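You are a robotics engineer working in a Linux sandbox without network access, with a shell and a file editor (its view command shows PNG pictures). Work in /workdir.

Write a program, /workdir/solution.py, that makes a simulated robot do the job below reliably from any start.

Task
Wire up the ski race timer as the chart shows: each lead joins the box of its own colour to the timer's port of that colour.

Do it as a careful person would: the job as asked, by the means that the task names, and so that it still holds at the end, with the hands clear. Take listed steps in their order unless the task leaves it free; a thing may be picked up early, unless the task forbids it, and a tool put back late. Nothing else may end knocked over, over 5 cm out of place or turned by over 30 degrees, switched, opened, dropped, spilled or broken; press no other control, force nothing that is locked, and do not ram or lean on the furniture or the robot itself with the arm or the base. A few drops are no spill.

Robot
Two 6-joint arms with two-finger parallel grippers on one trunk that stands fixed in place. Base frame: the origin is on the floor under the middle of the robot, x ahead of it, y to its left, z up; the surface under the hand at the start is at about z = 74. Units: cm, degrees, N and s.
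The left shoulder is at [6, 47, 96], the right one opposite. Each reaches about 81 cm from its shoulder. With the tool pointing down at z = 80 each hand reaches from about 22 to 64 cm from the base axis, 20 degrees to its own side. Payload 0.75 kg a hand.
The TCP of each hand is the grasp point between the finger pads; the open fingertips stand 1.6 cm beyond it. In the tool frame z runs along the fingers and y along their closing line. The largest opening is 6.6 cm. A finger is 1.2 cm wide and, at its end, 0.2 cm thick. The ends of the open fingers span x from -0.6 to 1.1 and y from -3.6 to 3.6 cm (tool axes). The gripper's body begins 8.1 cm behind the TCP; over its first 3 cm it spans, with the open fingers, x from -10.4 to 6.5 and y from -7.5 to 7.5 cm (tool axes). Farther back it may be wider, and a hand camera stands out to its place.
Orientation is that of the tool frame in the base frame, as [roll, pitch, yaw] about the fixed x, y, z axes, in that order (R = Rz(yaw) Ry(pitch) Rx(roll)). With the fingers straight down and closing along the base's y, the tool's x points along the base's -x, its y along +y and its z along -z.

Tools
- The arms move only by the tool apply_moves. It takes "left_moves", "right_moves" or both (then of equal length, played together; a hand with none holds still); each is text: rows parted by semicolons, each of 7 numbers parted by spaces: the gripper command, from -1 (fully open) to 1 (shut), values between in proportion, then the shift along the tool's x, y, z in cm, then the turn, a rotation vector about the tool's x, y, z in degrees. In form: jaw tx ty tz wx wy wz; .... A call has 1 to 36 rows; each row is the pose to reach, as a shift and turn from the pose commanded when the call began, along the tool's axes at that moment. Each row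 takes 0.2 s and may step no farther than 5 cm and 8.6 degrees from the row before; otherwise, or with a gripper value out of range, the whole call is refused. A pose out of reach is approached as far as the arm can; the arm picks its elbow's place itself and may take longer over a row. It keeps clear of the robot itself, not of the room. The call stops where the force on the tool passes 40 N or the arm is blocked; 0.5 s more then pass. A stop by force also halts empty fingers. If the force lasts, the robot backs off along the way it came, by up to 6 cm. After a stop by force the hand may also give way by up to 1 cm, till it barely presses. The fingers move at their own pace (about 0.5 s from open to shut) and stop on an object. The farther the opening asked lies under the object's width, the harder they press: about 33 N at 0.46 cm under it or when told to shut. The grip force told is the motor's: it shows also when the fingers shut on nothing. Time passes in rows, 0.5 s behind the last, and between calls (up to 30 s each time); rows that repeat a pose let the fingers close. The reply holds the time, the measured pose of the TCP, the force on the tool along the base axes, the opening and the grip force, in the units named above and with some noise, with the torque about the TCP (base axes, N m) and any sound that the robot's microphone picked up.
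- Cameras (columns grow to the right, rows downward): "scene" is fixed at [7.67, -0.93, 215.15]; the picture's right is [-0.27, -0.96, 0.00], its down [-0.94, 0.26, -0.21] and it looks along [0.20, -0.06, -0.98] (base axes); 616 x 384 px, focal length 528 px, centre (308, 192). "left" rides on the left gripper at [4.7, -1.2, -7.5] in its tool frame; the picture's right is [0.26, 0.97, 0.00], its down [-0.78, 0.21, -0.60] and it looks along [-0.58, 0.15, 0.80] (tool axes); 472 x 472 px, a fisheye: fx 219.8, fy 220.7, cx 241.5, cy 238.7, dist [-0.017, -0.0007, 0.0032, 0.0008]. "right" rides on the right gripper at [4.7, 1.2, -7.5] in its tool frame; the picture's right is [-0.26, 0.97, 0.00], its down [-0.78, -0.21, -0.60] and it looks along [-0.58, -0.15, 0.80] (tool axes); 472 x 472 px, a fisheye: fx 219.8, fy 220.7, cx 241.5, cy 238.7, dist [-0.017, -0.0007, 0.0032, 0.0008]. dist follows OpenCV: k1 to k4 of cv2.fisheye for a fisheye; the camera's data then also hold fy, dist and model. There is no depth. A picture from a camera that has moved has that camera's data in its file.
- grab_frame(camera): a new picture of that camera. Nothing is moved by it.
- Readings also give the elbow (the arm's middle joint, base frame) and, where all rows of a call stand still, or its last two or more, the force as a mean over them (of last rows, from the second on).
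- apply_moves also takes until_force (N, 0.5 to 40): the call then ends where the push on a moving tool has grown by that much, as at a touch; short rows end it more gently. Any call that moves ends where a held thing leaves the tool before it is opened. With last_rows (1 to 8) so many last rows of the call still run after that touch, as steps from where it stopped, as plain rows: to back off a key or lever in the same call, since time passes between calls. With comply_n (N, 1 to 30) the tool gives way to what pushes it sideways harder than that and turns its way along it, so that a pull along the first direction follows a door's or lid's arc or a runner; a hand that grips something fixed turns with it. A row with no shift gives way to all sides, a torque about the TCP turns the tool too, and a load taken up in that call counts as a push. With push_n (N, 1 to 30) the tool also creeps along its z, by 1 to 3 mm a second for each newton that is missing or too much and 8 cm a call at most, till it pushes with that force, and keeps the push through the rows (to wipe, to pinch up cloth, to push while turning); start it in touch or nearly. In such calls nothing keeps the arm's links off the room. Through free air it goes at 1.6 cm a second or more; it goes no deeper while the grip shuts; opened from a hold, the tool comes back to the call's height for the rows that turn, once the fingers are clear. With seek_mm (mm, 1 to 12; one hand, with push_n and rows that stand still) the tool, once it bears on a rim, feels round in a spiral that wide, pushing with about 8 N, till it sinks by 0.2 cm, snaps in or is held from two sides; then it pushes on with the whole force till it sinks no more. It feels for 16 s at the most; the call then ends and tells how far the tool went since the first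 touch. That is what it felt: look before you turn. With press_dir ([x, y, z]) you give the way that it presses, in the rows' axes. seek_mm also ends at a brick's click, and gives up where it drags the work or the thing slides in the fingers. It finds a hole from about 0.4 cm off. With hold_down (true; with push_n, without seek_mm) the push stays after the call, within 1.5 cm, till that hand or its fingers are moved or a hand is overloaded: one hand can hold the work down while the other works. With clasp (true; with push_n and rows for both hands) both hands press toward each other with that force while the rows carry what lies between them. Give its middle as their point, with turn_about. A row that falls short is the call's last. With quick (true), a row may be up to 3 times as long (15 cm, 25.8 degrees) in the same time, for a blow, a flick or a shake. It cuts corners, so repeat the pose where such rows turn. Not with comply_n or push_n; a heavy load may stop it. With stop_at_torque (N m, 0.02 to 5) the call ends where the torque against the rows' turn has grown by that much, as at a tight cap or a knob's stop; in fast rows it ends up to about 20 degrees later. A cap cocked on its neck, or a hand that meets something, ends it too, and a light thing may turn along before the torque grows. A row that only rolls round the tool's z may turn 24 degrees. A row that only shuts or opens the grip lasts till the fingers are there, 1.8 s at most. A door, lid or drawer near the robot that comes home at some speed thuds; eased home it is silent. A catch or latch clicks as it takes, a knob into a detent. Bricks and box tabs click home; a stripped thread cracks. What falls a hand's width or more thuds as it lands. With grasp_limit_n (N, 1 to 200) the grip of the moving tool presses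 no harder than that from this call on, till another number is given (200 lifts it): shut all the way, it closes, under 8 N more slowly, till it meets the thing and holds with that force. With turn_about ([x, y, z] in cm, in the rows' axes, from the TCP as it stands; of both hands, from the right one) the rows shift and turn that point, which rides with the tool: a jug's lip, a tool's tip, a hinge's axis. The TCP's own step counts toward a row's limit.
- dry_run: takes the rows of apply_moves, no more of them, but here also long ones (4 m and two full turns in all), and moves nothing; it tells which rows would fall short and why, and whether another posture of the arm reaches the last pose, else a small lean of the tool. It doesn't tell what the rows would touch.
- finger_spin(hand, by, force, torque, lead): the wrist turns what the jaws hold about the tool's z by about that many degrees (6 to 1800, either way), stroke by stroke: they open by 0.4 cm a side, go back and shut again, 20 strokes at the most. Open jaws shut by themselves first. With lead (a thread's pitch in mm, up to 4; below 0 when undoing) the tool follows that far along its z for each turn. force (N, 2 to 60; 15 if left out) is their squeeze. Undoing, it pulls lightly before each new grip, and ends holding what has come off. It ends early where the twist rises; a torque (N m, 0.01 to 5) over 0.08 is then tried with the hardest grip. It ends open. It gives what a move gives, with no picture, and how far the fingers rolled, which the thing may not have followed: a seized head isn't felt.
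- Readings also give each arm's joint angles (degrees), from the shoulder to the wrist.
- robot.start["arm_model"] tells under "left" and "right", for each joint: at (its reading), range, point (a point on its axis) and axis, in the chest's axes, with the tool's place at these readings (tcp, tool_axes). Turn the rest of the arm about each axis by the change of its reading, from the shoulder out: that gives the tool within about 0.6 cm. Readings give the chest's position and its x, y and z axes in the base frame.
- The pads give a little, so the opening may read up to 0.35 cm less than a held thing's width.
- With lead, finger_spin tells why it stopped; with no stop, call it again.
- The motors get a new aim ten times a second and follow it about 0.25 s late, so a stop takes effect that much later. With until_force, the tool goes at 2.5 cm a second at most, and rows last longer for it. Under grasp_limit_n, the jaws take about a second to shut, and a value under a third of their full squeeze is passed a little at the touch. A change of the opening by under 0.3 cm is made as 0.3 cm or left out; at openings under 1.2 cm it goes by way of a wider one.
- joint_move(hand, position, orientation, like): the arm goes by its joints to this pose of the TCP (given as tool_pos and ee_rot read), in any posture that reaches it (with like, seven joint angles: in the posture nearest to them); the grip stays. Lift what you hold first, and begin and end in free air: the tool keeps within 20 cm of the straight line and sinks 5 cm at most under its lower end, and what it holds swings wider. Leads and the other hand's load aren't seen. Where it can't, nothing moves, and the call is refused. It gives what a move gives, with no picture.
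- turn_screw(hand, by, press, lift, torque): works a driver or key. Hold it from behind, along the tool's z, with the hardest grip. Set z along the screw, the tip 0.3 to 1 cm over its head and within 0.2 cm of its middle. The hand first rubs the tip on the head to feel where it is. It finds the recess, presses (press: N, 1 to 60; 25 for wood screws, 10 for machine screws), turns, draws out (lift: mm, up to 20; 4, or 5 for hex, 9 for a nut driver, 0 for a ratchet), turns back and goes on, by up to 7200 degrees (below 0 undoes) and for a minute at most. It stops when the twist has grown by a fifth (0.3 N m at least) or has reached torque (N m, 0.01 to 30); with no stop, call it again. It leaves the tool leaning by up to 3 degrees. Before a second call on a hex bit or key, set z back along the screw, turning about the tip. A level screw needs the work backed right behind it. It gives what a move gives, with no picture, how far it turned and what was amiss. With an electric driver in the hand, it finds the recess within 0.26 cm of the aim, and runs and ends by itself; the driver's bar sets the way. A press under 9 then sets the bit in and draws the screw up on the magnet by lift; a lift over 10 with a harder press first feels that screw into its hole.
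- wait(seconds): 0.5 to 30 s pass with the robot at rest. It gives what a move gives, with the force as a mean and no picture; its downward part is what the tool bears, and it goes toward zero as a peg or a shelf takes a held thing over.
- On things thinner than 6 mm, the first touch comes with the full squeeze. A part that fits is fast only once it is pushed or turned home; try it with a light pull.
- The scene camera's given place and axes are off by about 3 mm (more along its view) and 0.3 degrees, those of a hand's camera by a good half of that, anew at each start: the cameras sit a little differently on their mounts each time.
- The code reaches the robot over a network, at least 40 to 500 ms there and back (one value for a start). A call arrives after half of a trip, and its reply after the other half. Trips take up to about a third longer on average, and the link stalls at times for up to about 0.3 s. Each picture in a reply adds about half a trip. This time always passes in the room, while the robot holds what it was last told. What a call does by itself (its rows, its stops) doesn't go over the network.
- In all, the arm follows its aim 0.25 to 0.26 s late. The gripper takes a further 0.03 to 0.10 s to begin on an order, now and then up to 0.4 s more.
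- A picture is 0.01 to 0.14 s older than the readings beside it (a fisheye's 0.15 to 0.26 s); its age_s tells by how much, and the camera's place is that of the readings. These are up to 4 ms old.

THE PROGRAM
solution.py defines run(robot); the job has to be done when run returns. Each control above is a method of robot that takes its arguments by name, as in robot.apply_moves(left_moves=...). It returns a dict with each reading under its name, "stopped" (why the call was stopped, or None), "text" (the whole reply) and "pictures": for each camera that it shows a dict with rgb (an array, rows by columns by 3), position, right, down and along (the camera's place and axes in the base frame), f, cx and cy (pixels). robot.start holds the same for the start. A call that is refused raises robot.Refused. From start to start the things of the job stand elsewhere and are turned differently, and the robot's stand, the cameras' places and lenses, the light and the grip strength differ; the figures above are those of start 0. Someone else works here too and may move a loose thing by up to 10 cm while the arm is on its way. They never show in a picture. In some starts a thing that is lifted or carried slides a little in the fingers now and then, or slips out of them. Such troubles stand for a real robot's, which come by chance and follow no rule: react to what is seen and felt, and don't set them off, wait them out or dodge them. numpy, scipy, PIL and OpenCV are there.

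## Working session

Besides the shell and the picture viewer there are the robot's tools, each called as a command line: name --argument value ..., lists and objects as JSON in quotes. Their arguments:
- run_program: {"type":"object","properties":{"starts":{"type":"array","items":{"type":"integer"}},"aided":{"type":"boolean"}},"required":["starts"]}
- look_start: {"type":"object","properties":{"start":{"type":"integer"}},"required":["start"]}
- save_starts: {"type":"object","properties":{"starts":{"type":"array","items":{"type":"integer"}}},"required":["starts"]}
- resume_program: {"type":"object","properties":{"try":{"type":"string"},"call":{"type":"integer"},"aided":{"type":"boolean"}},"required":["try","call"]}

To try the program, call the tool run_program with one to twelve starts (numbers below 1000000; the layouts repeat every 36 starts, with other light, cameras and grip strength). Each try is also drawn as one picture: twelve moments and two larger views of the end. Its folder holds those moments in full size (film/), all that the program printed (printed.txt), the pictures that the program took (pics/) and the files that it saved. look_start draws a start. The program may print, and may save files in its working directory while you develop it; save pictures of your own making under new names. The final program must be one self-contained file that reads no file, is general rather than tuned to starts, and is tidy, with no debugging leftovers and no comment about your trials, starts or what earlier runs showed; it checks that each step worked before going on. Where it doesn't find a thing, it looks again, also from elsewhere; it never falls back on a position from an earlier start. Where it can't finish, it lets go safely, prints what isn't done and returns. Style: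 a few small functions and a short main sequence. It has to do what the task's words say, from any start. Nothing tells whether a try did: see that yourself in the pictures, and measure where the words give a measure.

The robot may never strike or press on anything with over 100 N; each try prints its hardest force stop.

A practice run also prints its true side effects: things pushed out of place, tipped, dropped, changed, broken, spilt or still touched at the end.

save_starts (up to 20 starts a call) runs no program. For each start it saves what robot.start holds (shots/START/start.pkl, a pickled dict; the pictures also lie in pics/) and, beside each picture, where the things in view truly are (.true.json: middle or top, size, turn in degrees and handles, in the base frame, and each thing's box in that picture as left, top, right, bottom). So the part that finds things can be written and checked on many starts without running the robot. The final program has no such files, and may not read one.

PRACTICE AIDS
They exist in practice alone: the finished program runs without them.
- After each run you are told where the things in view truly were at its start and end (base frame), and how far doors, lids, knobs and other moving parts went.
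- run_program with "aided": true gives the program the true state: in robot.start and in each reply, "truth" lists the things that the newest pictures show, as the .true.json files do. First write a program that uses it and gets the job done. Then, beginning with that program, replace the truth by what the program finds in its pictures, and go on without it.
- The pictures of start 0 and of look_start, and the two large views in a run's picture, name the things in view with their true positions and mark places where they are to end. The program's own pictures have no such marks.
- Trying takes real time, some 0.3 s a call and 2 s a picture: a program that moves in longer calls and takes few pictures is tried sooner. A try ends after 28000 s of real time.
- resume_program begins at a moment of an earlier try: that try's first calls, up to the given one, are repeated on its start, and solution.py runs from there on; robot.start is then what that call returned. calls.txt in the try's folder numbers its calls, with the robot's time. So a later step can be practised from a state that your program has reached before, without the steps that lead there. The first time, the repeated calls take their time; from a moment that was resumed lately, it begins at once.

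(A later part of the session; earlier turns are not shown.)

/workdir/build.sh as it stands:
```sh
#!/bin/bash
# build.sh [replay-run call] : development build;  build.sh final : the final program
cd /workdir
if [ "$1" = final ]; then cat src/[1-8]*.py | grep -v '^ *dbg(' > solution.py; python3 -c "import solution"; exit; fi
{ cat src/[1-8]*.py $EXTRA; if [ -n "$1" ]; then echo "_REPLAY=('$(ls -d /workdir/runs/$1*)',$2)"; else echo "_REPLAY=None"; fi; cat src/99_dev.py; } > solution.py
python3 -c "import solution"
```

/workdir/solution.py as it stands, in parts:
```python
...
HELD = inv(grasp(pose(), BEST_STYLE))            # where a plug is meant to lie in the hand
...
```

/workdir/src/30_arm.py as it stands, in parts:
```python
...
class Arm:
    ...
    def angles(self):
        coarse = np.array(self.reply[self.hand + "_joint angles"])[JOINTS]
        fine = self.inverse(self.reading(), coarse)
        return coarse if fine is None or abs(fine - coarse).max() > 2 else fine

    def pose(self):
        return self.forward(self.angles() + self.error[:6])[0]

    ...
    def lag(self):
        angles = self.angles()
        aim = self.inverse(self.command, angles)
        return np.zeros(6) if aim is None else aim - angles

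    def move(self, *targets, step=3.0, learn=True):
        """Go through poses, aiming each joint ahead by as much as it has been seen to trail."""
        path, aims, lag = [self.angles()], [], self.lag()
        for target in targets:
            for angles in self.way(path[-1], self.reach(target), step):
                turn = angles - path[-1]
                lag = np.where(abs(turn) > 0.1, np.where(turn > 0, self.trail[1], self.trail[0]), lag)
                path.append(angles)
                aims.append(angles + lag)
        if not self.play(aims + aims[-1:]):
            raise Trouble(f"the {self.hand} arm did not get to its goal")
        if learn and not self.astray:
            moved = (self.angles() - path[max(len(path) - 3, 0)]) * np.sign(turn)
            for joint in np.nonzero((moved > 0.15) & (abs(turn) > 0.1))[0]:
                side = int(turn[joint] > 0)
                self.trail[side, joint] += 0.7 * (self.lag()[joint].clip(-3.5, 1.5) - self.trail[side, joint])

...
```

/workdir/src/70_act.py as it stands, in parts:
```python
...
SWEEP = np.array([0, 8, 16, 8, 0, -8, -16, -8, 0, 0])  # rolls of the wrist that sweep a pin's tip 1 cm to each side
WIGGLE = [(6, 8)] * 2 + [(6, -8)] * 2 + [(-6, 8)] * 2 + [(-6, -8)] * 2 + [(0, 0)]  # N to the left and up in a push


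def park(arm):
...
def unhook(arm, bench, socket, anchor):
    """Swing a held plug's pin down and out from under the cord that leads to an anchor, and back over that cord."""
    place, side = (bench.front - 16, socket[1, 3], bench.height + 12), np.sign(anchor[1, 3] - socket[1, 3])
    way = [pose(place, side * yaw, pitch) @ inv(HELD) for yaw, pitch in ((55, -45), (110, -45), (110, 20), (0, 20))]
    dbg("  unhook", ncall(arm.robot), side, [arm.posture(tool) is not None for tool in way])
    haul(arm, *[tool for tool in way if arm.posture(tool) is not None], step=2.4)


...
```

```bash
cd /workdir && cat src/40_cal.py src/50_find.py
```

```text
# ---------------------------------------------------------------- calibration

SURVEY = (  # x, y, z, yaw, lean and roll of the left hand; the right one mirrors them
    (36, 20, 99, 0, 0, 0), (36, 18, 94, -80, 25, 0), (37, 14, 92, -45, 35, 12), (38, 8, 92, -10, 30, -12),
    (34, 4, 88, 0, 30, 0), (33, 14, 88, 15, 25, 15), (35, 24, 88, -20, 22, -10), (33, 33, 90, 10, 10, 0),
    (36, 38, 94, -35, 25, 10), (34, 30, 100, -15, 15, 0))
PARK = (31, 38, 101, 0, 0, 0)


def station(arm, x, y, z, yaw, lean, roll):
    return tool_pose((x, arm.side * y, z), arm.side * yaw, lean, arm.side * roll)


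def survey(arm, attempt):
    """Take pictures from many postures; learn from them what the gripper hides and what white looks like."""
    views = []
    for place in SURVEY:
        arm.move(twist((-attempt, 0, 1.5 * attempt)) @ station(arm, *place))
        views.append(arm.look())
    arm.move(station(arm, *PARK))
    brightness = np.percentile([view.soft.max(2) for view in views], 80, axis=0)
    arm.unhidden = cv2.erode((brightness > 0.5 * np.percentile(brightness, 85)).astype(np.uint8), np.ones((9, 9)))
    table = grid(np.arange(24, 42, 0.5), np.arange(-35, 35, 0.5), TABLE)
    seen = [view.sample(view.rgb, table)[view.sample(arm.unhidden, table) > 0] for view in views]
    arm.white = np.median(np.concatenate(seen), axis=0)
    return views


def matches(views):
    """Rays to the same details of the room in pairs of views: indices i, j and rays a, b."""
    sift, found, pairs = cv2.SIFT_create(1200, contrastThreshold=0.012), [], []
    for view in views:
        points, codes = sift.detectAndCompute(cv2.cvtColor(view.rgb, cv2.COLOR_RGB2GRAY), view.arm.unhidden)
        found.append((view.rays(np.array([p.pt for p in points]) - 0.25), np.sqrt(codes / codes.sum(1, keepdims=True))))
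    for i, j in itertools.combinations(range(len(views)), 2):
        likeness = found[i][1] @ found[j][1].T
        best, (second, first) = likeness.argmax(1), np.partition(likeness, -2, 1)[:, -2:].T
        sure = np.nonzero((likeness.argmax(0)[best] == np.arange(len(best))) & (1 - first < 0.55 * (1 - second)))[0]
        if len(sure) >= 15:
            pairs += [(i, j, found[i][0][k], found[j][0][best[k]]) for k in sure[:150]]
    if not pairs:
        raise Trouble("the pictures have nothing in common")
    return [np.array(column) for column in zip(*pairs)]


def calibrate(arms, views):
    """Find the errors of joint readings and camera mounts that make matching rays meet."""
    i, j, a, b = matches(views)

    def misses(errors):
        cameras = np.array([view.corrected(errors.reshape(2, 12)[arms.index(view.arm)]) for view in views])
        ray_a, ray_b = np.einsum("nij,nj->ni", cameras[i, :3, :3], a), np.einsum("nij,nj->ni", cameras[j, :3, :3], b)
        base = cameras[i, :3, 3] - cameras[j, :3, 3]
        normal_a, normal_b = np.cross(base, ray_a), np.cross(base, ray_b)
        return views[0].focal[0] * (normal_a * ray_b).sum(1) / np.sqrt((normal_a ** 2 + normal_b ** 2).sum(1) + 1e-6)

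    errors, spread = np.zeros(24), np.tile([1.2, 0.6, 0.6, 2, 2, 2] + [0.2] * 6, 2)
    for tolerance in (15, 15, 10, 6, 4, 2, 1, 1, 0.6, 0.6, 0.6, 0.6):
        miss = misses(errors)
        weight = 1 / np.hypot(1, miss / tolerance) / max(tolerance, 1)
        slope = np.array([(misses(errors + 1e-4 * unit) - miss) / 1e-4 * weight for unit in np.eye(24)])
        errors -= solve(slope @ slope.T + np.diag(spread ** -2.0), slope @ (miss * weight) + errors / spread ** 2)
    dbg("quality", np.mean(abs(miss) < 1))
    if np.mean(abs(miss) < 1) < 0.25:
        raise Trouble("the pictures do not agree with each other")
    for arm, error in zip(arms, errors.reshape(2, 12)):
        arm.error = error
    for view in views:
        view.pose = view.corrected(view.arm.error)


# ---------------------------------------------------------------- finding sockets and plugs

def rim(socket):
    """The edge of the disc round a socket."""
    angle = np.linspace(0, 2 * np.pi, 36, endpoint=False)
    return apply(socket, DISC * np.c_[0 * angle, np.cos(angle), np.sin(angle)])


def fit_socket(views, socket, key, depth=True):
    """Shift a socket's pose till its disc lies on the edges in the pictures: a port's is coloured, a box's dark."""
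    def score(shift, reach):
        edge = rim(socket @ twist(shift * (depth, 1, 1)))[::-1 if key[1] == "port" else 1]
        return sum(view.contrast(key[0], edge, reach) for view in views)

    for reach in (3, 2, 1):
        socket = socket @ twist(climb(lambda shift: score(shift, reach), np.full(3, 0.06 * reach)) * (depth, 1, 1))
    return socket


def occupied(view, socket, colour):
    """Whether a plug's body hides the hole of a socket."""
    hole = apply(socket, grid(0, *[np.linspace(-0.2, 0.2, 5)] * 2))
    return view.sample(view.tints, hole)[..., COLOURS.index(colour)].mean() > 0.6


def facing(views, socket):
    """The views that show a socket's disc largest."""
    clear = [view for view in views if view.sample(view.arm.unhidden, rim(socket)[None]).all()]
    return sorted(clear, key=lambda view: -np.ptp(view.pixels(rim(socket)), axis=0).prod())[:8]


def find_sockets(views):
    """For each colour the poses of the timer's port (a coloured disc) and of the box's socket (a dark one)."""
    xs, ys, zs = np.arange(38, 62, 0.5), np.arange(-56, 56, 0.25), TABLE + np.arange(1, 8.5, 0.25)
    radius = norm(grid(*[np.arange(-2.25, 2.3, 0.25)] * 2), axis=-1)
    disc, ring = (radius > 0.4) & (radius < 1.3), (radius > 1.6) & (radius < 2.2)
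    kernel = disc / disc.sum() - ring / ring.sum()
    scores = np.array([cv2.filter2D(mosaic(views, grid(x, ys, zs), (-1, 0, 0)), -1, kernel)[:, 8:-8] for x in xs])
    sockets = {}
    for (layer, colour), (kind, sign) in itertools.product(enumerate(COLOURS), (("port", 1), ("box", -1))):
        i, j, k = np.unravel_index(np.argmax(sign * scores[..., layer]), scores.shape[:3])
        socket = pose((xs[i], ys[j], zs[k + 8]))
        sockets[colour, kind] = fit_socket(facing(views, socket), socket, (colour, kind))
    return lined_up(views, sockets)


def lined_up(views, sockets):
    """The sockets, turned to face out of their row; one that is found a little off the row is fitted again in it."""
    xs, ys, zs = np.transpose([socket[:3, 3] for socket in sockets.values()])
    slope, offset = siegelslopes(xs, ys)
    for key, x, y, z in zip(sockets, xs, ys, zs):
        in_row = pose((offset + slope * y, y, np.median(zs)), -np.degrees(slope))
        sockets[key], off = pose((x, y, z), yaw_of(in_row)), norm(in_row[:3, 3] - (x, y, z))
        if off > 3:
            raise Trouble(f"the socket of the {key[0]} {key[1]} is not found")
        if off > 0.35:
            sockets[key] = fit_socket(facing(views, in_row), in_row, key, depth=False)
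    return sockets


def patch(layer, yaw, back, front, right, left):
    """For each 0.2 cm cell of a map, the mean over a rectangle given in the axes of a plug lying there."""
    along, aside, _ = np.moveaxis(apply(pose(yaw=-yaw), grid(*[np.arange(-25, 26) * 0.2] * 2, 0)), 2, 0)
    inside = (along > back) & (along < front) & (aside > right) & (aside < left)
    return cv2.filter2D(layer, -1, inside / inside.sum(), borderType=cv2.BORDER_CONSTANT)


def find_plugs(tints, points, colour):
    """The likeliest plugs of a colour in a map of the table, as scores from 0 to 1 and poses."""
    tint, dark, scores = tints[..., COLOURS.index(colour)], tints[..., -1], []
    for yaw in range(0, 360, 10):
        body = np.minimum(patch(tint, yaw, -1.3, 1.3, 0.1, 0.65), patch(tint, yaw, -1.3, 1.3, -0.65, -0.1))
        flank = np.minimum(patch(tint, yaw, -1.3, 1.3, 0.95, 1.5), patch(tint, yaw, -1.3, 1.3, -1.5, -0.95))
        boot, cord = patch(dark - tint / 2, yaw, -2.4, -1.65, -0.35, 0.35), patch(tint, yaw, -4.2, -2.8, -0.4, 0.4)
        pin = patch(dark / 2 + tint, yaw, 1.8, 4, -0.4, 0.4)
        scores.append((body - flank).clip(0) * (0.8 + 0.5 * (boot + cord - pin)))
    best, yaws, plugs = np.max(scores, axis=0), 10 * np.argmax(scores, axis=0), []
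    for _ in range(4):
        cell = np.unravel_index(best.argmax(), best.shape)
        plugs.append((best[cell], pose(points[cell], yaws[cell])))
        local = apply(inv(plugs[-1][1]), points)
        best[np.hypot(local[..., 0] / 3.2, local[..., 1] / 1.4) < 1] = 0
    return plugs


def find_cords(tints, points, colour):
    """Poses along the cords of a colour in a map of the table, where they run straight with nothing beside them."""
    tint, clutter, scores = tints[..., COLOURS.index(colour)], tints[..., :-1].max(2), []
    for yaw in range(0, 180, 10):
        core = np.minimum(patch(tint, yaw, -1.5, 0, -0.25, 0.25), patch(tint, yaw, 0, 1.5, -0.25, 0.25))
        beside = patch(clutter, yaw, -1.2, 1.2, 0.65, 1.8) + patch(clutter, yaw, -1.2, 1.2, -1.8, -0.65)
        scores.append(core - 2 * beside)
    best, yaws, cords = np.max(scores, axis=0), 10 * np.argmax(scores, axis=0), []
    while best.max() > 0.08:
        cell = np.unravel_index(best.argmax(), best.shape)
        cords.append(pose(points[cell], yaws[cell]))
        best[norm(points - points[cell], axis=-1) < 1.5] = 0
    return cords


def cord_lengths(tints, points, colour, plug):
    """For each cell of a map, how far it is from a plug along the cord of that colour; off the cord, over CORD."""
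    tint = tints[..., COLOURS.index(colour)]
    cord = cv2.dilate(((tint > 0.1) & (tint == tints[..., :-1].max(2))).astype(np.uint8), np.ones((7, 7)))
    reached, lengths = (norm(points - plug[:3, 3], axis=-1) < 3).astype(np.uint8), 3
    for _ in range(5 * CORD):
        reached, lengths = reached | cv2.dilate(reached, None) & cord, lengths + 0.2 * (1 - reached)
    return lengths


def outline(view, plug):
    """The edges of a plug's coloured parts as a view from behind sees them, each with the colour on its left."""
    eye, part = apply(inv(plug), view.pose[:3, 3]), np.linspace(-1, 1, 9)
    up, side = np.arctan2(eye[2], eye[1]), np.arccos(RADIUS / max(norm(eye[1:]), RADIUS))
    end, edge = HALF - 0.04, RADIUS - 0.02
    curves = [(1.3 * part, RADIUS, side), (-1.3 * part, RADIUS, -side), (end, edge, -1.2 * part),
              (-end, edge, 2.0 - 0.3 * part), (-end, edge, -2.0 - 0.3 * part),
              (-HALF, 0.43, 1.5 * part), (-HALF - BOOT, 0.26, -0.9 * part)]
    curves = [np.broadcast_arrays(x, r * np.cos(up + angle), r * np.sin(up + angle)) for x, r, angle in curves]
    return apply(plug, np.moveaxis(curves, 1, 2))


def fit_plug(view, plug, colour, freedom):
    """Move a plug's pose till its outline fits a picture; freedom is the spread of x, y, z, yaw and pitch."""
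    def score(change, reach):
        edges = outline(view, plug @ pose(change[:3], *change[3:]))
        return view.contrast(colour, edges, reach) - 0.002 * norm(change / freedom) ** 2

    tries = np.random.default_rng(0).normal(size=(500, 5)) * freedom * np.linspace(0, 1, 500)[:, None]
    change, strides = max(tries, key=lambda change: score(change, 5)), np.array([0.04, 0.03, 0.03, 0.6, 0.8])
    for reach in (4, 2, 1):
        change = change + climb(lambda step: score(change + step, reach), reach * strides)
    return plug @ pose(change[:3], *change[3:]), score(change, 2)
```

```bash
cd /workdir && python3 - <<'E'
p='src/70_act.py'; s=open(p).read()
s=s.replace('''WIGGLE = [(6, 8)] * 2 + [(6, -8)] * 2 + [(-6, 8)] * 2 + [(-6, -8)] * 2 + [(0, 0)]  # N to the left and up in a push
''','''WIGGLE = [(6, 8)] * 2 + [(6, -8)] * 2 + [(-6, 8)] * 2 + [(-6, -8)] * 2 + [(0, 0)]  # N to the left and up in a push
SWING = ((55, -45), (110, -45), (110, 20), (55, 20), (0, 20))  # yaws and pitches that take a pin round a cord
''')
s=s.replace('''    way = [pose(place, side * yaw, pitch) @ inv(HELD) for yaw, pitch in ((55, -45), (110, -45), (110, 20), (0, 20))]
''','''    way = [pose(place, side * yaw, pitch) @ inv(HELD) for yaw, pitch in SWING]
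''')
open(p,'w').write(s)
p='src/30_arm.py'; s=open(p).read()
s=s.replace('''        path, aims, lag = [self.angles()], [], self.lag()
''','''        path, aims, lag, turn = [self.angles()], [], self.lag(), np.zeros(6)
''')
open(p,'w').write(s)
E
./build.sh final && python3 lint.py solution.py; awk 'length>120' solution.py; grep -n dbg solution.py; wc -l solution.py; cp solution.py old/final3.py; rm -rf old/src14; cp -r src old/src14; md5sum solution.py; diff old/final2.py solution.py; df -h . | tail -1
```

```text
long calibrate 23
long steps 23
unused def run
1194 solution.py
e98fcbb6d42d6e89af39910182004e7b  solution.py
304c304
<         path, aims, lag = [self.angles()], [], self.lag()
---
>         path, aims, lag, turn = [self.angles()], [], self.lag(), np.zeros(6)
426a427,432
> def occupied(view, socket, colour):
>     """Whether a plug's body hides the hole of a socket."""
>     hole = apply(socket, grid(0, *[np.linspace(-0.2, 0.2, 5)] * 2))
>     return view.sample(view.tints, hole)[..., COLOURS.index(colour)].mean() > 0.6
> 
> 
803a810
> SWING = ((55, -45), (110, -45), (110, 20), (55, 20), (0, 20))  # yaws and pitches that take a pin round a cord
845,846c852,856
<     """Bring the hand over a place on the table, and return its view with a map made from it."""
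<     arm.move(raised(grasp(place, style), 13), raised(grasp(place, style), 7))
---
>     """Bring the open hand over a place on the table, clear of the boxes; return its view and a map made from it."""
>     tool = grasp(place, style)
>     tips = apply(inv(bench.row) @ tool, [(0, 3.6, 1.6), (0, -3.6, 1.6)])
>     tool = twist((-max(tips[:, 0].max() + 2.5, 0), 0, 0)) @ tool
>     arm.move(raised(tool, 13), raised(tool, 7))
946a957,959
>     if occupied(view, seen, key[0]):
>         bench.filled[key] = False
>         raise Trouble("there seems to be a plug in it already")
1013,1015c1026,1030
<     if fit < 0.2 or gap < -0.8:
<         raise Trouble(f"there is no plug in the {key[0]} {key[1]}")
<     return plug, gap
---
>     if fit > 0.2 and gap > -0.3:
>         return plug, gap
>     if occupied(view, socket, key[0]):           # a cord spoils the fit: assume a gap that calls for one more push
>         return socket @ pose((-HALF - 0.15, 0, 0)), 0.15
>     raise Trouble(f"there is no plug in the {key[0]} {key[1]}")
1036c1051
<         if attempt != 2 or bench.pulled.count(key) > 1:
---
>         if attempt != 2 or bench.pulled.count(key) > 2:
1043a1059,1065
> def unhook(arm, bench, socket, anchor):
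>     """Swing a held plug's pin down and out from under the cord that leads to an anchor, and back over that cord."""
>     place, side = (bench.front - 16, socket[1, 3], bench.height + 12), np.sign(anchor[1, 3] - socket[1, 3])
>     way = [pose(place, side * yaw, pitch) @ inv(HELD) for yaw, pitch in SWING]
>     haul(arm, *[tool for tool in way if arm.posture(tool) is not None], step=2.4)
> 
> 
1044a1067,1068
>     if key in bench.pulled and bench.anchors(key[0]):
>         unhook(arm, bench, bench.sockets[key], *bench.anchors(key[0]))
1065c1089
<     """Let go of whatever is between the fingers, and go up and away."""
---
>     """Let go of whatever is between the fingers, go straight up, so that a cord slips off them, and away."""
1072c1096,1097
<             arm.move(back, raised(back, 15 - (back[2, 3] - bench.height)), learn=False)
---
>             tops = [raised(back, bench.height + top - back[2, 3]) for top in (15, 20, 25)]
>             arm.move(back, *itertools.takewhile(lambda top: arm.posture(top, 0) is not None, tops), learn=False)
1128c1153
<     """Look whether a plug is still home; if it is not, push it home or lay it down before its socket."""
---
>     """Look whether a socket has its plug; if that is not home, push it home or lay it down before the socket."""
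1134c1159
<         secure(arm, bench, key, socket, bench.filled[key])
---
>         secure(arm, bench, key, socket, bench.filled.get(key))
1164c1189
<         for key in list(bench.filled):
---
>         for key in ORDER:
/dev/vda        252G  9.3G   72G  12% /
```

run_program --starts '[78,79,80,81,82,83,84,85,86,87,88,89]'

```text
start 78: the program ran to its end; ended at 1418 s after 676 calls; force stops 18, the hardest at 40 N; side effects: none; picture: runs/048_start78/film.png
truly, at the start (base frame, cm): green lead middle [42.9, -24.7, 74.3]; green jack plug middle [35.8, -9.2, 74.7], turned 16.0 degrees; green jack plug middle [40.5, -7.8, 74.7], turned 16.0 degrees; red lead middle [45.5, 19.2, 76.8]; red jack plug middle [38.3, 5.1, 74.7], turned 152.0 degrees; red jack plug middle [42.6, 2.8, 74.7], turned 152.0 degrees; yellow lead middle [24.6, -14.7, 74.3]; yellow jack plug middle [25.8, 2.3, 74.7], turned 168.0 degrees; yellow jack plug middle [30.5, 1.3, 74.7], turned 168.0 degrees; blue lead middle [32.3, 34.2, 74.3]; blue jack plug middle [24.7, 18.9, 74.7], turned -18.0 degrees; blue jack plug middle [29.3, 17.4, 74.7], turned -18.0 degrees
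truly, at the end (base frame, cm): green lead middle [35.7, 26.9, 75.7]; green jack plug middle [48.5, 12.8, 78.5], turned 89.0 degrees; green jack plug middle [48.5, 41.0, 78.5], turned 90.0 degrees; red lead middle [33.9, -1.6, 75.4]; red jack plug middle [48.5, -16.0, 78.5], turned -90.0 degrees; red jack plug middle [48.5, 7.6, 78.5], turned 90.0 degrees; yellow lead middle [35.9, 14.8, 75.4]; yellow jack plug middle [48.5, 2.4, 78.5], turned 88.0 degrees; yellow jack plug middle [48.5, 26.5, 78.5], turned 90.0 degrees; blue lead middle [33.8, -17.1, 75.4]; blue jack plug middle [48.5, -32.0, 78.5], turned 90.0 degrees; blue jack plug middle [48.5, -2.8, 78.5], turned -91.0 degrees
All four leads are plugged in.

start 79: the program ran to its end; ended at 1086 s after 573 calls; force stops 13, the hardest at 40 N; side effects: none; picture: runs/048_start79/film.png
truly, at the start (base frame, cm): green lead middle [42.4, -35.0, 74.3]; green jack plug middle [41.2, -18.7, 74.7], turned 8.0 degrees; green jack plug middle [46.1, -18.1, 74.7], turned 8.0 degrees; red lead middle [39.0, 27.9, 74.3]; red jack plug middle [36.7, 11.1, 74.7], turned -180.0 degrees; red jack plug middle [41.5, 11.1, 74.7], turned 0.0 degrees; yellow lead middle [37.8, -19.0, 74.3]; yellow jack plug middle [32.2, -4.2, 74.7], turned -150.0 degrees; yellow jack plug middle [36.4, -1.8, 74.7], turned -150.0 degrees; blue lead middle [27.9, 35.7, 74.3]; blue jack plug middle [26.9, 18.7, 74.7], turned 5.0 degrees; blue jack plug middle [31.7, 19.1, 74.7], turned 5.0 degrees; wiring chart middle [78.4, 9.4, 87.3], turned -96.0 degrees
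truly, at the end (base frame, cm): green lead middle [36.0, 21.9, 76.1]; green jack plug middle [48.5, 7.8, 78.5], turned 90.0 degrees; green jack plug middle [48.5, 36.0, 78.5], turned 90.0 degrees; red lead middle [35.8, -3.3, 75.9]; red jack plug middle [48.5, -21.0, 78.5], turned -91.0 degrees; red jack plug middle [48.5, 2.6, 78.5], turned -90.0 degrees; yellow lead middle [35.5, 5.1, 76.3]; yellow jack plug middle [48.5, -2.6, 78.5], turned 88.0 degrees; yellow jack plug middle [48.5, 21.5, 78.5], turned -88.0 degrees; blue lead middle [36.1, -22.4, 75.7]; blue jack plug middle [48.5, -7.8, 78.5], turned 91.0 degrees; blue jack plug middle [48.5, -37.0, 78.5], turned 90.0 degrees
All four leads are plugged in.

start 80: the program ran to its end; ended at 1213 s after 577 calls; force stops 7, the hardest at 40 N; side effects: none; picture: runs/048_start80/film.png
truly, at the start (base frame, cm): green lead middle [44.9, -19.0, 74.3]; green jack plug middle [37.7, -4.8, 74.7], turned 35.0 degrees; green jack plug middle [41.7, -2.0, 74.7], turned 35.0 degrees; red lead middle [33.7, 29.6, 74.4]; red jack plug middle [40.8, 13.2, 74.7], turned -152.0 degrees; red jack plug middle [44.2, 17.6, 74.7], turned 21.0 degrees; yellow lead middle [22.3, -17.9, 73.5]; yellow jack plug middle [25.1, -1.1, 74.7], turned -22.0 degrees; yellow jack plug middle [29.6, -2.9, 74.7], turned -22.0 degrees; blue lead middle [32.0, 25.0, 74.4]; blue jack plug middle [30.1, 8.2, 74.7], turned -8.0 degrees; blue jack plug middle [34.2, 8.2, 74.7], turned 0.0 degrees
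truly, at the end (base frame, cm): green lead middle [36.2, 19.4, 75.8]; green jack plug middle [48.5, 7.8, 78.5], turned 88.0 degrees; green jack plug middle [48.5, 36.0, 78.5], turned -88.0 degrees; red lead middle [39.9, -1.5, 77.4]; red jack plug middle [48.5, -21.0, 78.5], turned -91.0 degrees; red jack plug middle [48.5, 2.6, 78.5], turned 90.0 degrees; yellow lead middle [36.7, 10.3, 76.5]; yellow jack plug middle [48.5, -2.6, 78.5], turned -89.0 degrees; yellow jack plug middle [48.5, 21.5, 78.5], turned 90.0 degrees; blue lead middle [36.5, -22.3, 75.6]; blue jack plug middle [48.5, -7.8, 78.5], turned 91.0 degrees; blue jack plug middle [48.5, -37.0, 78.5], turned -91.0 degrees
All four leads are plugged in.

start 81: the program ran to its end; ended at 1499 s after 751 calls; force stops 15, the hardest at 46 N; side effects: none; picture: runs/048_start81/film.png
truly, at the start (base frame, cm): green lead middle [45.0, -16.8, 74.3]; green jack plug middle [38.3, -2.0, 74.7], turned 29.0 degrees; green jack plug middle [42.6, 0.3, 74.7], turned 29.0 degrees; red lead middle [43.6, 33.2, 74.3]; red jack plug middle [41.7, 17.1, 74.7], turned 169.0 degrees; red jack plug middle [46.5, 16.2, 74.7], turned -11.0 degrees; yellow lead middle [20.0, -31.0, 71.3]; yellow jack plug middle [25.3, -15.5, 74.8], turned -34.0 degrees; yellow jack plug middle [29.5, -18.3, 74.7], turned -34.0 degrees; blue lead middle [24.1, 32.0, 74.3]; blue jack plug middle [25.5, 15.0, 74.7], turned -167.0 degrees; blue jack plug middle [30.2, 16.1, 74.7], turned -167.0 degrees; wiring chart middle [71.7, -3.7, 87.3], turned -84.0 degrees
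truly, at the end (base frame, cm): green lead middle [33.7, 21.0, 75.4]; green jack plug middle [48.5, 36.0, 78.5], turned -86.0 degrees; green jack plug middle [48.5, 7.8, 78.5], turned 90.0 degrees; red lead middle [36.9, -6.0, 75.9]; red jack plug middle [48.5, 2.6, 78.5], turned 91.0 degrees; red jack plug middle [48.5, -21.0, 78.5], turned 91.0 degrees; yellow lead middle [38.1, 7.8, 76.4]; yellow jack plug middle [48.5, -2.6, 78.5], turned -89.0 degrees; yellow jack plug middle [48.5, 21.5, 78.5], turned 90.0 degrees; blue lead middle [38.5, -16.8, 76.9]; blue jack plug middle [48.5, -7.8, 78.5], turned 92.0 degrees; blue jack plug middle [48.5, -37.0, 78.5], turned 91.0 degrees
Not yet in the yellow box: the plug is held back or has slipped.
Not yet in the green port: a cord is caught with the plug.
All four leads are plugged in.

start 82: the program ran to its end; ended at 981 s after 518 calls; force stops 8, the hardest at 40 N; side effects: none; picture: runs/048_start82/film.png
truly, at the start (base frame, cm): green lead middle [42.6, -31.7, 74.3]; green jack plug middle [37.2, -16.4, 74.7], turned 23.0 degrees; green jack plug middle [41.7, -14.4, 74.7], turned 23.0 degrees; red lead middle [36.9, 21.0, 74.4]; red jack plug middle [39.5, 4.2, 74.7], turned 6.0 degrees; red jack plug middle [44.3, 5.8, 74.7], turned 20.0 degrees; yellow lead middle [29.7, -17.6, 74.3]; yellow jack plug middle [28.9, -0.6, 74.7], turned 174.0 degrees; yellow jack plug middle [33.7, -1.1, 74.7], turned 174.0 degrees; blue lead middle [29.5, 29.8, 74.4]; blue jack plug middle [24.0, 13.6, 74.7], turned 170.0 degrees; blue jack plug middle [28.8, 12.8, 74.7], turned 169.0 degrees; wiring chart middle [72.0, -1.1, 87.3], turned -97.0 degrees
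truly, at the end (base frame, cm): green lead middle [35.7, 21.5, 75.7]; green jack plug middle [48.5, 7.8, 78.5], turned 89.0 degrees; green jack plug middle [48.5, 36.0, 78.5], turned -87.0 degrees; red lead middle [36.5, -12.1, 76.4]; red jack plug middle [48.5, 2.6, 78.5], turned 93.0 degrees; red jack plug middle [48.5, -21.0, 78.5], turned 91.0 degrees; yellow lead middle [34.9, 8.9, 75.5]; yellow jack plug middle [48.5, -2.6, 78.5], turned 89.0 degrees; yellow jack plug middle [48.5, 21.5, 78.5], turned 90.0 degrees; blue lead middle [36.7, -21.9, 75.7]; blue jack plug middle [48.5, -7.8, 78.5], turned 90.0 degrees; blue jack plug middle [48.5, -37.0, 78.5], turned 90.0 degrees
All four leads are plugged in.

start 83: the program ran to its end; ended at 1737 s after 890 calls; force stops 11, the hardest at 48 N; side effects: none; picture: runs/048_start83/film.png
truly, at the start (base frame, cm): green lead middle [47.5, -34.0, 74.3]; green jack plug middle [42.2, -18.3, 74.7], turned 17.0 degrees; green jack plug middle [46.9, -16.8, 74.7], turned 17.0 degrees; red lead middle [49.0, 22.2, 74.3]; red jack plug middle [44.4, 5.8, 74.7], turned 172.0 degrees; red jack plug middle [49.2, 5.2, 74.7], turned -7.0 degrees; yellow lead middle [38.3, -38.7, 74.3]; yellow jack plug middle [32.8, -22.6, 74.7], turned -169.0 degrees; yellow jack plug middle [37.5, -21.7, 74.7], turned -169.0 degrees; blue lead middle [29.0, 19.8, 74.2]; blue jack plug middle [33.3, 3.3, 74.7], turned -157.0 degrees; blue jack plug middle [37.7, 5.2, 74.7], turned -157.0 degrees
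truly, at the end (base frame, cm): green lead middle [41.7, 8.0, 76.8]; green jack plug middle [53.5, -2.2, 78.5], turned -89.0 degrees; green jack plug middle [53.5, 26.0, 78.5], turned 89.0 degrees; red lead middle [38.1, -18.3, 75.9]; red jack plug middle [53.5, -31.0, 78.5], turned -90.0 degrees; red jack plug middle [53.5, -7.4, 78.5], turned -90.0 degrees; yellow lead middle [38.8, -3.0, 77.4]; yellow jack plug middle [53.5, -12.6, 78.5], turned 88.0 degrees; yellow jack plug middle [53.5, 11.5, 78.5], turned -90.0 degrees; blue lead middle [41.1, -32.6, 75.7]; blue jack plug middle [53.5, -17.8, 78.5], turned 91.0 degrees; blue jack plug middle [53.5, -47.0, 78.5], turned 90.0 degrees
Not yet in the red port: the plug is held back or has slipped.
Not yet in the red box: the right arm did not get to its goal.
All four leads are plugged in.

start 84: the program ran to its end; ended at 1127 s after 619 calls; force stops 11, the hardest at 40 N; side effects: none; picture: runs/048_start84/film.png
truly, at the start (base frame, cm): green lead middle [47.6, -31.4, 74.3]; green jack plug middle [43.3, -15.6, 74.7], turned 18.0 degrees; green jack plug middle [47.9, -14.1, 74.7], turned 18.0 degrees; red lead middle [48.3, 27.8, 74.3]; red jack plug middle [46.1, 11.7, 74.7], turned 168.0 degrees; red jack plug middle [50.9, 10.7, 74.7], turned -12.0 degrees; yellow lead middle [37.7, -19.2, 74.3]; yellow jack plug middle [43.2, -3.1, 74.7], turned 153.0 degrees; yellow jack plug middle [47.5, -5.3, 74.7], turned 153.0 degrees; blue lead middle [33.6, 23.2, 74.3]; blue jack plug middle [29.2, 6.7, 74.7], turned -7.0 degrees; blue jack plug middle [34.0, 6.1, 74.7], turned -7.0 degrees
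truly, at the end (base frame, cm): green lead middle [40.8, 21.9, 75.9]; green jack plug middle [53.5, 7.8, 78.5], turned 89.0 degrees; green jack plug middle [53.5, 36.0, 78.5], turned 90.0 degrees; red lead middle [39.7, -4.9, 75.5]; red jack plug middle [53.5, -21.0, 78.5], turned 88.0 degrees; red jack plug middle [53.5, 2.6, 78.5], turned 90.0 degrees; yellow lead middle [40.3, 3.9, 75.7]; yellow jack plug middle [53.5, 21.5, 78.5], turned -88.0 degrees; yellow jack plug middle [53.5, -2.6, 78.5], turned -89.0 degrees; blue lead middle [40.6, -21.9, 76.2]; blue jack plug middle [53.5, -7.8, 78.5], turned -90.0 degrees; blue jack plug middle [53.5, -37.0, 78.5], turned 90.0 degrees
All four leads are plugged in.

start 85: the program ran to its end; ended at 1127 s after 564 calls; force stops 10, the hardest at 40 N; side effects: none; picture: runs/048_start85/film.png
truly, at the start (base frame, cm): green lead middle [46.2, -10.0, 74.3]; green jack plug middle [44.3, 6.9, 74.7], turned -2.0 degrees; green jack plug middle [49.2, 6.8, 74.7], turned -2.0 degrees; red lead middle [40.8, 36.2, 74.3]; red jack plug middle [40.5, 19.2, 74.7], turned -173.0 degrees; red jack plug middle [45.3, 19.8, 74.7], turned 7.0 degrees; yellow lead middle [27.7, -7.6, 73.8]; yellow jack plug middle [31.2, 9.1, 74.7], turned -22.0 degrees; yellow jack plug middle [35.7, 7.3, 74.7], turned -22.0 degrees; blue lead middle [29.9, 41.8, 74.3]; blue jack plug middle [30.4, 24.8, 74.7], turned 10.0 degrees; blue jack plug middle [35.1, 25.6, 74.7], turned 10.0 degrees
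truly, at the end (base frame, cm): green lead middle [44.3, 25.1, 77.0]; green jack plug middle [53.5, 46.0, 78.5], turned -57.0 degrees; green jack plug middle [53.5, 17.8, 78.5], turned -88.0 degrees; red lead middle [42.7, 4.1, 76.3]; red jack plug middle [53.5, 12.6, 78.5], turned 91.0 degrees; red jack plug middle [53.5, -11.0, 78.5], turned -91.0 degrees; yellow lead middle [39.2, 18.5, 76.4]; yellow jack plug middle [53.5, 7.4, 78.5], turned -90.0 degrees; yellow jack plug middle [53.5, 31.5, 78.5], turned -90.0 degrees; blue lead middle [40.8, -12.3, 75.8]; blue jack plug middle [53.5, 2.2, 78.5], turned 91.0 degrees; blue jack plug middle [53.5, -27.0, 78.5], turned -90.0 degrees
All four leads are plugged in.

start 86: the program ran to its end; ended at 1162 s after 582 calls; force stops 12, the hardest at 40 N; side effects: none; picture: runs/048_start86/film.png
truly, at the start (base frame, cm): green lead middle [43.6, -20.1, 74.3]; green jack plug middle [36.4, -5.4, 74.7], turned 27.0 degrees; green jack plug middle [40.7, -3.2, 74.7], turned 27.0 degrees; red lead middle [44.4, 25.5, 74.3]; red jack plug middle [39.2, 10.0, 74.7], turned 160.0 degrees; red jack plug middle [43.9, 8.3, 74.7], turned -20.0 degrees; yellow lead middle [31.3, -10.8, 74.3]; yellow jack plug middle [25.0, 5.1, 74.7], turned -167.0 degrees; yellow jack plug middle [29.7, 6.2, 74.7], turned -167.0 degrees; blue lead middle [31.8, 36.4, 74.3]; blue jack plug middle [25.9, 20.5, 74.7], turned -12.0 degrees; blue jack plug middle [30.6, 19.4, 74.7], turned -12.0 degrees
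truly, at the end (base frame, cm): green lead middle [36.6, 31.6, 75.8]; green jack plug middle [48.5, 17.8, 78.5], turned -85.0 degrees; green jack plug middle [48.5, 46.0, 78.5], turned 90.0 degrees; red lead middle [33.4, 2.8, 75.4]; red jack plug middle [48.5, -11.0, 78.5], turned -90.0 degrees; red jack plug middle [48.5, 12.6, 78.5], turned -90.0 degrees; yellow lead middle [35.4, 19.8, 75.4]; yellow jack plug middle [48.5, 7.4, 78.5], turned 89.0 degrees; yellow jack plug middle [48.5, 31.5, 78.5], turned 90.0 degrees; blue lead middle [36.0, -12.1, 75.6]; blue jack plug middle [48.5, 2.2, 78.5], turned -91.0 degrees; blue jack plug middle [48.5, -27.0, 78.5], turned 91.0 degrees
All four leads are plugged in.

start 87: the program ran to its end; ended at 1964 s after 1028 calls; force stops 65, the hardest at 40 N; side effects: none; picture: runs/048_start87/film.png
truly, at the start (base frame, cm): green lead middle [48.3, -35.4, 74.3]; green jack plug middle [43.7, -19.8, 74.8], turned 22.0 degrees; green jack plug middle [48.2, -18.1, 74.7], turned 21.0 degrees; red lead middle [41.1, 16.9, 74.3]; red jack plug middle [40.4, -0.2, 74.7], turned -174.0 degrees; red jack plug middle [45.2, 0.3, 74.7], turned 6.0 degrees; yellow lead middle [37.3, -26.8, 74.3]; yellow jack plug middle [38.4, -10.5, 74.7], turned -180.0 degrees; yellow jack plug middle [43.1, -10.5, 74.7], turned -180.0 degrees; blue lead middle [29.2, 8.2, 74.3]; blue jack plug middle [29.3, -8.9, 74.7], turned 8.0 degrees; blue jack plug middle [34.0, -8.2, 74.7], turned -172.0 degrees
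truly, at the end (base frame, cm): green lead middle [41.8, 7.9, 75.6]; green jack plug middle [53.5, 26.0, 78.5], turned -90.0 degrees; green jack plug middle [53.5, -2.2, 78.5], turned -90.0 degrees; red lead middle [43.0, -14.1, 76.5]; red jack plug middle [53.5, -7.4, 78.5], turned 91.0 degrees; red jack plug middle [53.5, -31.0, 78.5], turned -91.0 degrees; yellow lead middle [46.2, 7.6, 75.9]; yellow jack plug middle [53.5, -12.6, 78.5], turned 88.0 degrees; yellow jack plug middle [40.2, 10.1, 75.2], turned 52.0 degrees; blue lead middle [40.9, -32.6, 75.7]; blue jack plug middle [53.5, -17.8, 78.5], turned 91.0 degrees; blue jack plug middle [53.5, -47.0, 78.5], turned 90.0 degrees
Not yet in the red box: the left hand holds no plug.
Not plugged in fully: yellow box.

start 88: the program ran to its end; ended at 1126 s after 576 calls; force stops 6, the hardest at 40 N; side effects: none; picture: runs/048_start88/film.png
truly, at the start (base frame, cm): green lead middle [37.6, -24.8, 74.3]; green jack plug middle [40.0, -7.9, 74.7], turned -15.0 degrees; green jack plug middle [44.7, -9.3, 74.7], turned -16.0 degrees; red lead middle [39.4, 22.6, 74.3]; red jack plug middle [35.9, 5.9, 74.7], turned 178.0 degrees; red jack plug middle [40.8, 5.5, 74.7], turned -3.0 degrees; yellow lead middle [30.9, -33.0, 74.4]; yellow jack plug middle [26.0, -16.4, 74.7], turned -167.0 degrees; yellow jack plug middle [30.9, -16.3, 74.7], turned 3.0 degrees; blue lead middle [34.7, 29.5, 74.4]; blue jack plug middle [27.4, 14.5, 74.7], turned 164.0 degrees; blue jack plug middle [29.4, 13.4, 74.7], turned 161.0 degrees
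truly, at the end (base frame, cm): green lead middle [40.8, 13.7, 77.4]; green jack plug middle [48.5, 7.8, 78.5], turned -89.0 degrees; green jack plug middle [48.5, 36.0, 78.5], turned -88.0 degrees; red lead middle [37.5, -5.8, 76.3]; red jack plug middle [48.5, 2.6, 78.5], turned 91.0 degrees; red jack plug middle [48.5, -21.0, 78.5], turned -91.0 degrees; yellow lead middle [34.6, 8.6, 75.8]; yellow jack plug middle [48.5, -2.6, 78.5], turned -89.0 degrees; yellow jack plug middle [48.5, 21.5, 78.5], turned -89.0 degrees; blue lead middle [40.9, -15.4, 76.4]; blue jack plug middle [48.5, -7.8, 78.5], turned 90.0 degrees; blue jack plug middle [48.5, -37.0, 78.5], turned 90.0 degrees
All four leads are plugged in.

start 89: the program ran to its end; ended at 1475 s after 673 calls; force stops 15, the hardest at 40 N; side effects: none; picture: runs/048_start89/film.png
truly, at the start (base frame, cm): green lead middle [43.9, -19.3, 74.4]; green jack plug middle [38.9, -3.6, 74.7], turned 15.0 degrees; green jack plug middle [43.6, -2.3, 74.7], turned 15.0 degrees; red lead middle [37.5, 23.9, 74.3]; red jack plug middle [35.3, 7.1, 74.8], turned -4.0 degrees; red jack plug middle [40.3, 7.0, 74.7], turned 2.0 degrees; yellow lead middle [39.3, -24.1, 74.3]; yellow jack plug middle [28.7, -10.8, 74.7], turned -150.0 degrees; yellow jack plug middle [32.8, -8.4, 74.7], turned -150.0 degrees; blue lead middle [31.2, 26.9, 74.3]; blue jack plug middle [24.7, 11.1, 74.7], turned -14.0 degrees; blue jack plug middle [29.3, 10.1, 74.7], turned 171.0 degrees; wiring chart middle [71.0, 10.3, 87.3], turned -75.0 degrees
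truly, at the end (base frame, cm): green lead middle [43.2, 21.5, 78.1]; green jack plug middle [48.5, 36.0, 78.5], turned -90.0 degrees; green jack plug middle [48.5, 7.8, 78.5], turned 89.0 degrees; red lead middle [35.0, -9.5, 75.8]; red jack plug middle [48.5, 2.6, 78.5], turned 90.0 degrees; red jack plug middle [48.5, -21.0, 78.5], turned 89.0 degrees; yellow lead middle [38.6, 11.2, 76.1]; yellow jack plug middle [48.5, -2.6, 78.5], turned -86.0 degrees; yellow jack plug middle [48.5, 21.5, 78.5], turned -89.0 degrees; blue lead middle [35.9, -21.2, 76.0]; blue jack plug middle [48.5, -7.8, 78.5], turned 91.0 degrees; blue jack plug middle [48.5, -37.0, 78.5], turned -90.0 degrees
Not yet in the green port: there is no plug in the green port.
All four leads are plugged in.
```

```bash
cd /workdir; cat runs/048_start87/printed.txt; cat w33.py w25.py w26.py; ls runs/048_start87/pics | wc -l; sed -n 1,3p runs/048_start87/calls.txt | cut -c1-200
```

```text
Not yet in the red box: the left hand holds no plug.
Not plugged in fully: yellow box.
import sys,glob,json,os,numpy as np
d=glob.glob('runs/'+sys.argv[1]+'*')[0];lo,hi=int(sys.argv[2]),int(sys.argv[3])
pics=sorted((int(os.path.basename(f).split('_')[0]),f) for f in glob.glob(d+'/pics/*.json') if 'true' not in f)
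pics=[p for p in pics if p[0]>0]
calls=[l.split() for l in open(d+'/calls.txt')]
grabs=[c for c in calls if c[3]=='grab_frame']
m={int(c[0]):p for c,p in zip(grabs,pics)}
print(len(grabs),len(pics))
last=0
for c in calls:
    n,t=int(c[0]),float(c[1])
    if lo<=n<=hi:
        if n in m:
            j=json.load(open(m[n][1]));print(f"\n[{n} t{t:.0f} pic {os.path.basename(m[n][1])[:-5]} {np.round(j['position']).astype(int).tolist()}]",end=' ')
        else: print(f"{n}{c[3][0]}{t-last:.1f}",end=' ')
    last=t
import sys,glob,json,numpy as np,cv2,os
d=glob.glob('runs/'+sys.argv[1]+'*')[0]
rows=[]
for f in glob.glob(d+'/pics/*.json'):
    n,cam=os.path.basename(f)[:-5].split('_')[:2]
    if 'true' in f: continue
    j=json.load(open(f));rows.append((int(n),cam,np.round(j['position'],1).tolist(),np.round(j['along'],2).tolist()))
lo,hi=int(sys.argv[2]),int(sys.argv[3])
for r in sorted(rows):
    if lo<=r[0]<=hi and r[2][2]<100: print(*r,end=' | ')
import sys,glob,numpy as np,cv2
d=glob.glob('runs/'+sys.argv[1]+'*')[0];ims=[]
for n in sys.argv[2].split(','):
    f=glob.glob(f'{d}/pics/{int(n):03d}_*.png')[0];im=cv2.imread(f)[::-1,::-1]
    im=(255*(im/255.)**.75).astype(np.uint8)[70:390,76:396].copy();cv2.putText(im,n,(5,20),0,.7,(255,255,255),2);ims.append(im)
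while len(ims)%4: ims.append(ims[0]*0)
cv2.imwrite('v/a.png',np.vstack([np.hstack(ims[i:i+4]) for i in range(0,len(ims),4)]))
322
1 2.2 s joint_move
2 3.7 s joint_move
3 6.0 s apply_moves
```

View /workdir/runs/048_start87/film.png

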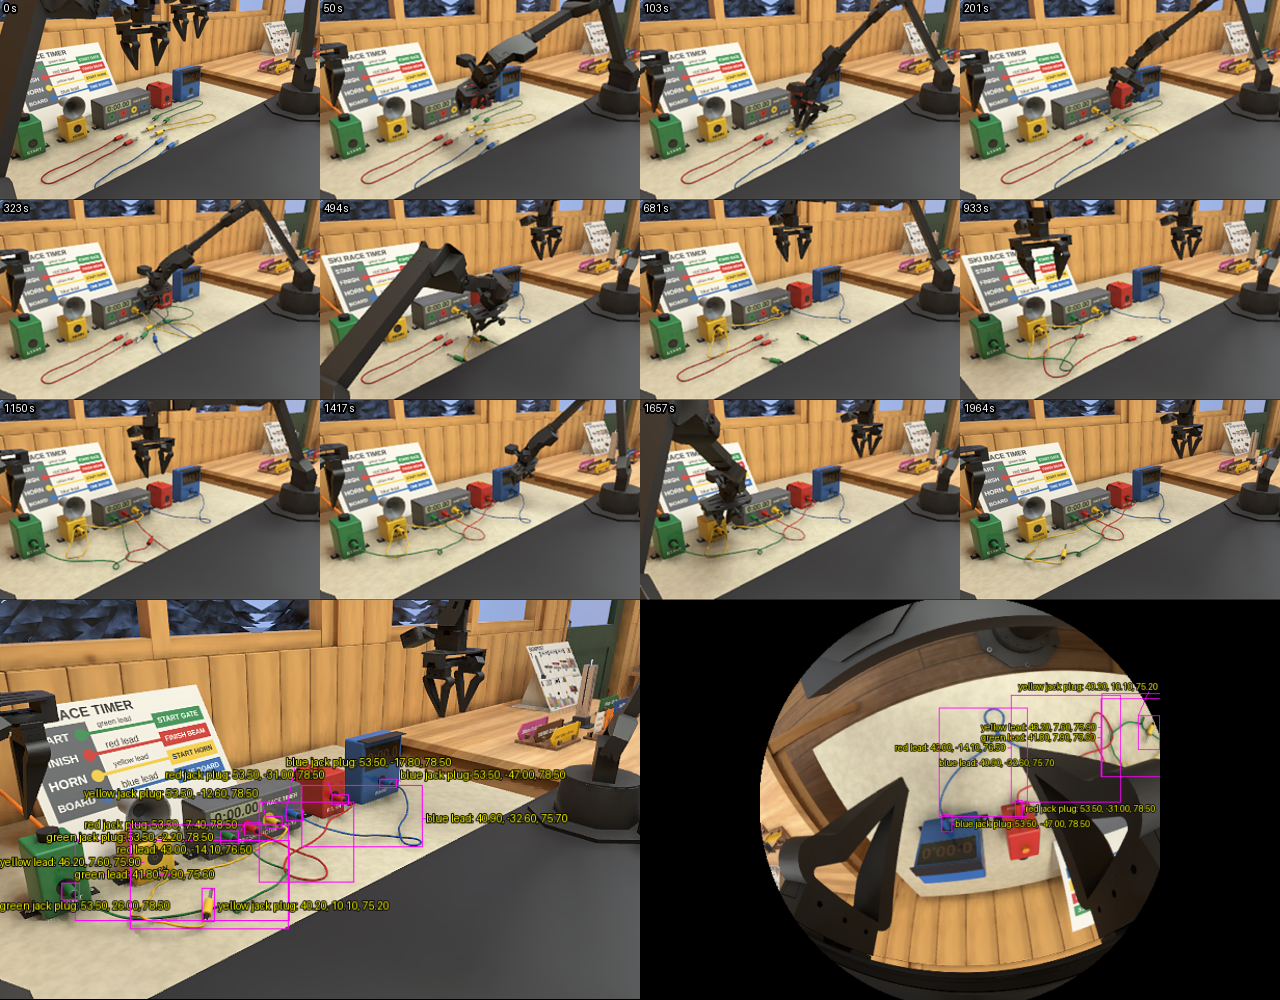

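```bash
cd /workdir && python3 w33.py 048_start87 740 1028 | cut -c1-260 | grep -v '^$' | tail -75
```

```text
158 158
740a2.6 741a3.4 742a2.9 
[743 t1376 pic 800_left [40, 25, 90]] 744a2.9 745a3.8 
[746 t1382 pic 803_right [40, -7, 90]] 747a2.6 748a3.3 749a2.9 
[750 t1391 pic 807_right [41, -30, 90]] 751a2.6 752a2.1 753a3.5 
[754 t1400 pic 811_right [40, -12, 90]] 755a2.6 756a2.8 757a3.3 
[758 t1409 pic 815_right [40, -17, 90]] 759a2.6 760a2.6 761a3.2 
[762 t1417 pic 820_right [40, -43, 89]] 763a2.5 764a2.1 765a3.7 
[766 t1426 pic 824_left [40, 10, 90]] 767a2.0 768a1.3 769a1.3 770a1.2 771a1.5 772a2.6 773a2.7 774a2.7 775a2.7 776a2.6 777a2.3 778a2.4 779a2.5 780a2.9 781a2.2 782a1.0 783a2.3 784a1.5 785a2.3 
[786 t1466 pic 844_left [41, 10, 88]] 787a1.6 788a1.3 789a1.3 790a1.2 791a1.4 792a2.7 793a2.7 794a2.7 795a2.7 796a2.7 797a2.3 798a2.3 799a1.4 800a2.9 801a2.3 802a1.0 803a6.1 804a1.4 805a1.9 
[806 t1508 pic 865_left [42, 10, 89]] 807a1.5 808a1.3 809a1.3 810a1.2 811a1.5 812a2.6 813a2.7 814a2.6 815a2.7 816a2.6 817a2.7 818a2.7 819a2.6 820a2.7 821a2.6 822a1.3 823a1.4 824a1.5 825a2.3 
[826 t1548 pic 885_left [40, 10, 88]] 827a2.7 828j1.6 829a4.1 
[830 t1556 pic 889_right [40, -2, 89]] 831a2.6 832a3.5 833a2.9 
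[834 t1565 pic 893_left [40, 25, 90]] 835a2.6 836a2.3 837a3.7 
[838 t1574 pic 898_right [41, -7, 90]] 839a2.6 840a3.3 841a2.9 
[842 t1583 pic 902_right [41, -31, 90]] 843a2.6 844a2.1 845a3.5 
[846 t1592 pic 906_right [41, -12, 90]] 847a2.6 848a2.9 849a3.3 
[850 t1600 pic 910_right [41, -17, 90]] 851a2.7 852a2.7 853a3.1 
[854 t1609 pic 914_right [40, -44, 89]] 855a2.6 856a2.1 857a3.7 
[858 t1618 pic 918_left [40, 10, 90]] 859a2.0 860a1.1 861a1.3 862a1.2 863a1.5 864a2.6 865a2.7 866a2.7 867a2.6 868a2.2 869a2.4 870a2.4 871a2.4 872a2.2 873a2.2 874a1.0 875a1.9 876a1.5 877a1.9 
[878 t1656 pic 938_left [41, 10, 88]] 879a1.6 880a1.3 881a1.2 882a1.3 883a1.4 884a2.7 885a2.7 886a2.8 887a2.7 888a2.6 889a2.7 890a2.7 891a2.8 892a1.3 893a1.9 894a1.4 895a1.9 
[896 t1691 pic 957_left [42, 10, 89]] 897a1.6 898a1.3 899a1.2 900a1.3 901a1.4 902a2.7 903a2.6 904a2.7 905a2.7 906a2.7 907a2.6 908a2.7 909a2.7 910a2.6 911a2.7 912a1.2 913a1.5 914a1.4 915a2.3 
[916 t1731 pic 977_left [40, 10, 88]] 917a2.6 918j1.6 919a4.1 
[920 t1739 pic 981_right [41, -2, 89]] 921a2.6 922a3.5 923a2.9 
[924 t1748 pic 986_left [40, 24, 90]] 925a2.5 926a2.3 927a3.7 
[928 t1757 pic 990_right [41, -7, 90]] 929a2.6 930a3.1 931a2.9 
[932 t1766 pic 994_right [41, -31, 90]] 933a2.6 934a2.0 935a3.5 
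[936 t1774 pic 998_right [41, -12, 90]] 937a2.6 938a2.9 939a3.3 
[940 t1783 pic 1002_right [41, -17, 90]] 941a2.7 942a2.6 943a3.2 
[944 t1792 pic 1006_right [40, -44, 89]] 945a2.7 946a2.0 947a3.7 
[948 t1800 pic 1010_left [40, 10, 90]] 949a1.8 950a1.2 951a1.3 952a1.3 953a1.4 954a2.9 955a2.7 956a2.7 957a2.6 958a2.7 959a2.3 960a2.5 961a2.4 962a2.4 963a2.2 964a1.1 965a1.9 966a1.4 967a2.3 
[968 t1840 pic 1031_left [41, 10, 88]] 969a1.6 970a1.2 971a1.3 972a1.2 973a1.5 974a2.7 975a2.7 976a2.7 977a2.6 978a2.7 979a2.2 980a2.9 981a1.2 982a1.5 983a2.6 984a2.4 985a2.8 986a1.3 987a1.8 988a1.5 989a2.3 
[990 t1882 pic 1053_left [41, 10, 89]] 991a1.6 992a1.2 993a1.3 994a1.2 995a1.5 996a2.6 997a2.7 998a2.6 999a2.7 1000a2.6 1001a2.7 1002a2.6 1003a2.7 1004a2.7 1005a2.6 1006a2.1 1007a2.4 1008a1.3 1009a1.2 1010a1.7 1011a1.9 1012j1.6 1013a4.1 
[1014 t1932 pic 1077_right [41, -2, 89]] 1015a2.6 1016a3.5 1017a2.9 
[1018 t1941 pic 1082_left [40, 25, 90]] 1019a2.6 1020a2.3 1021a3.7 
[1022 t1950 pic 1086_right [41, -7, 90]] 1023a2.7 1024a3.0 1025a2.9 
[1026 t1959 pic 1090_right [41, -31, 90]] 1027a2.6 1028a2.0 
```

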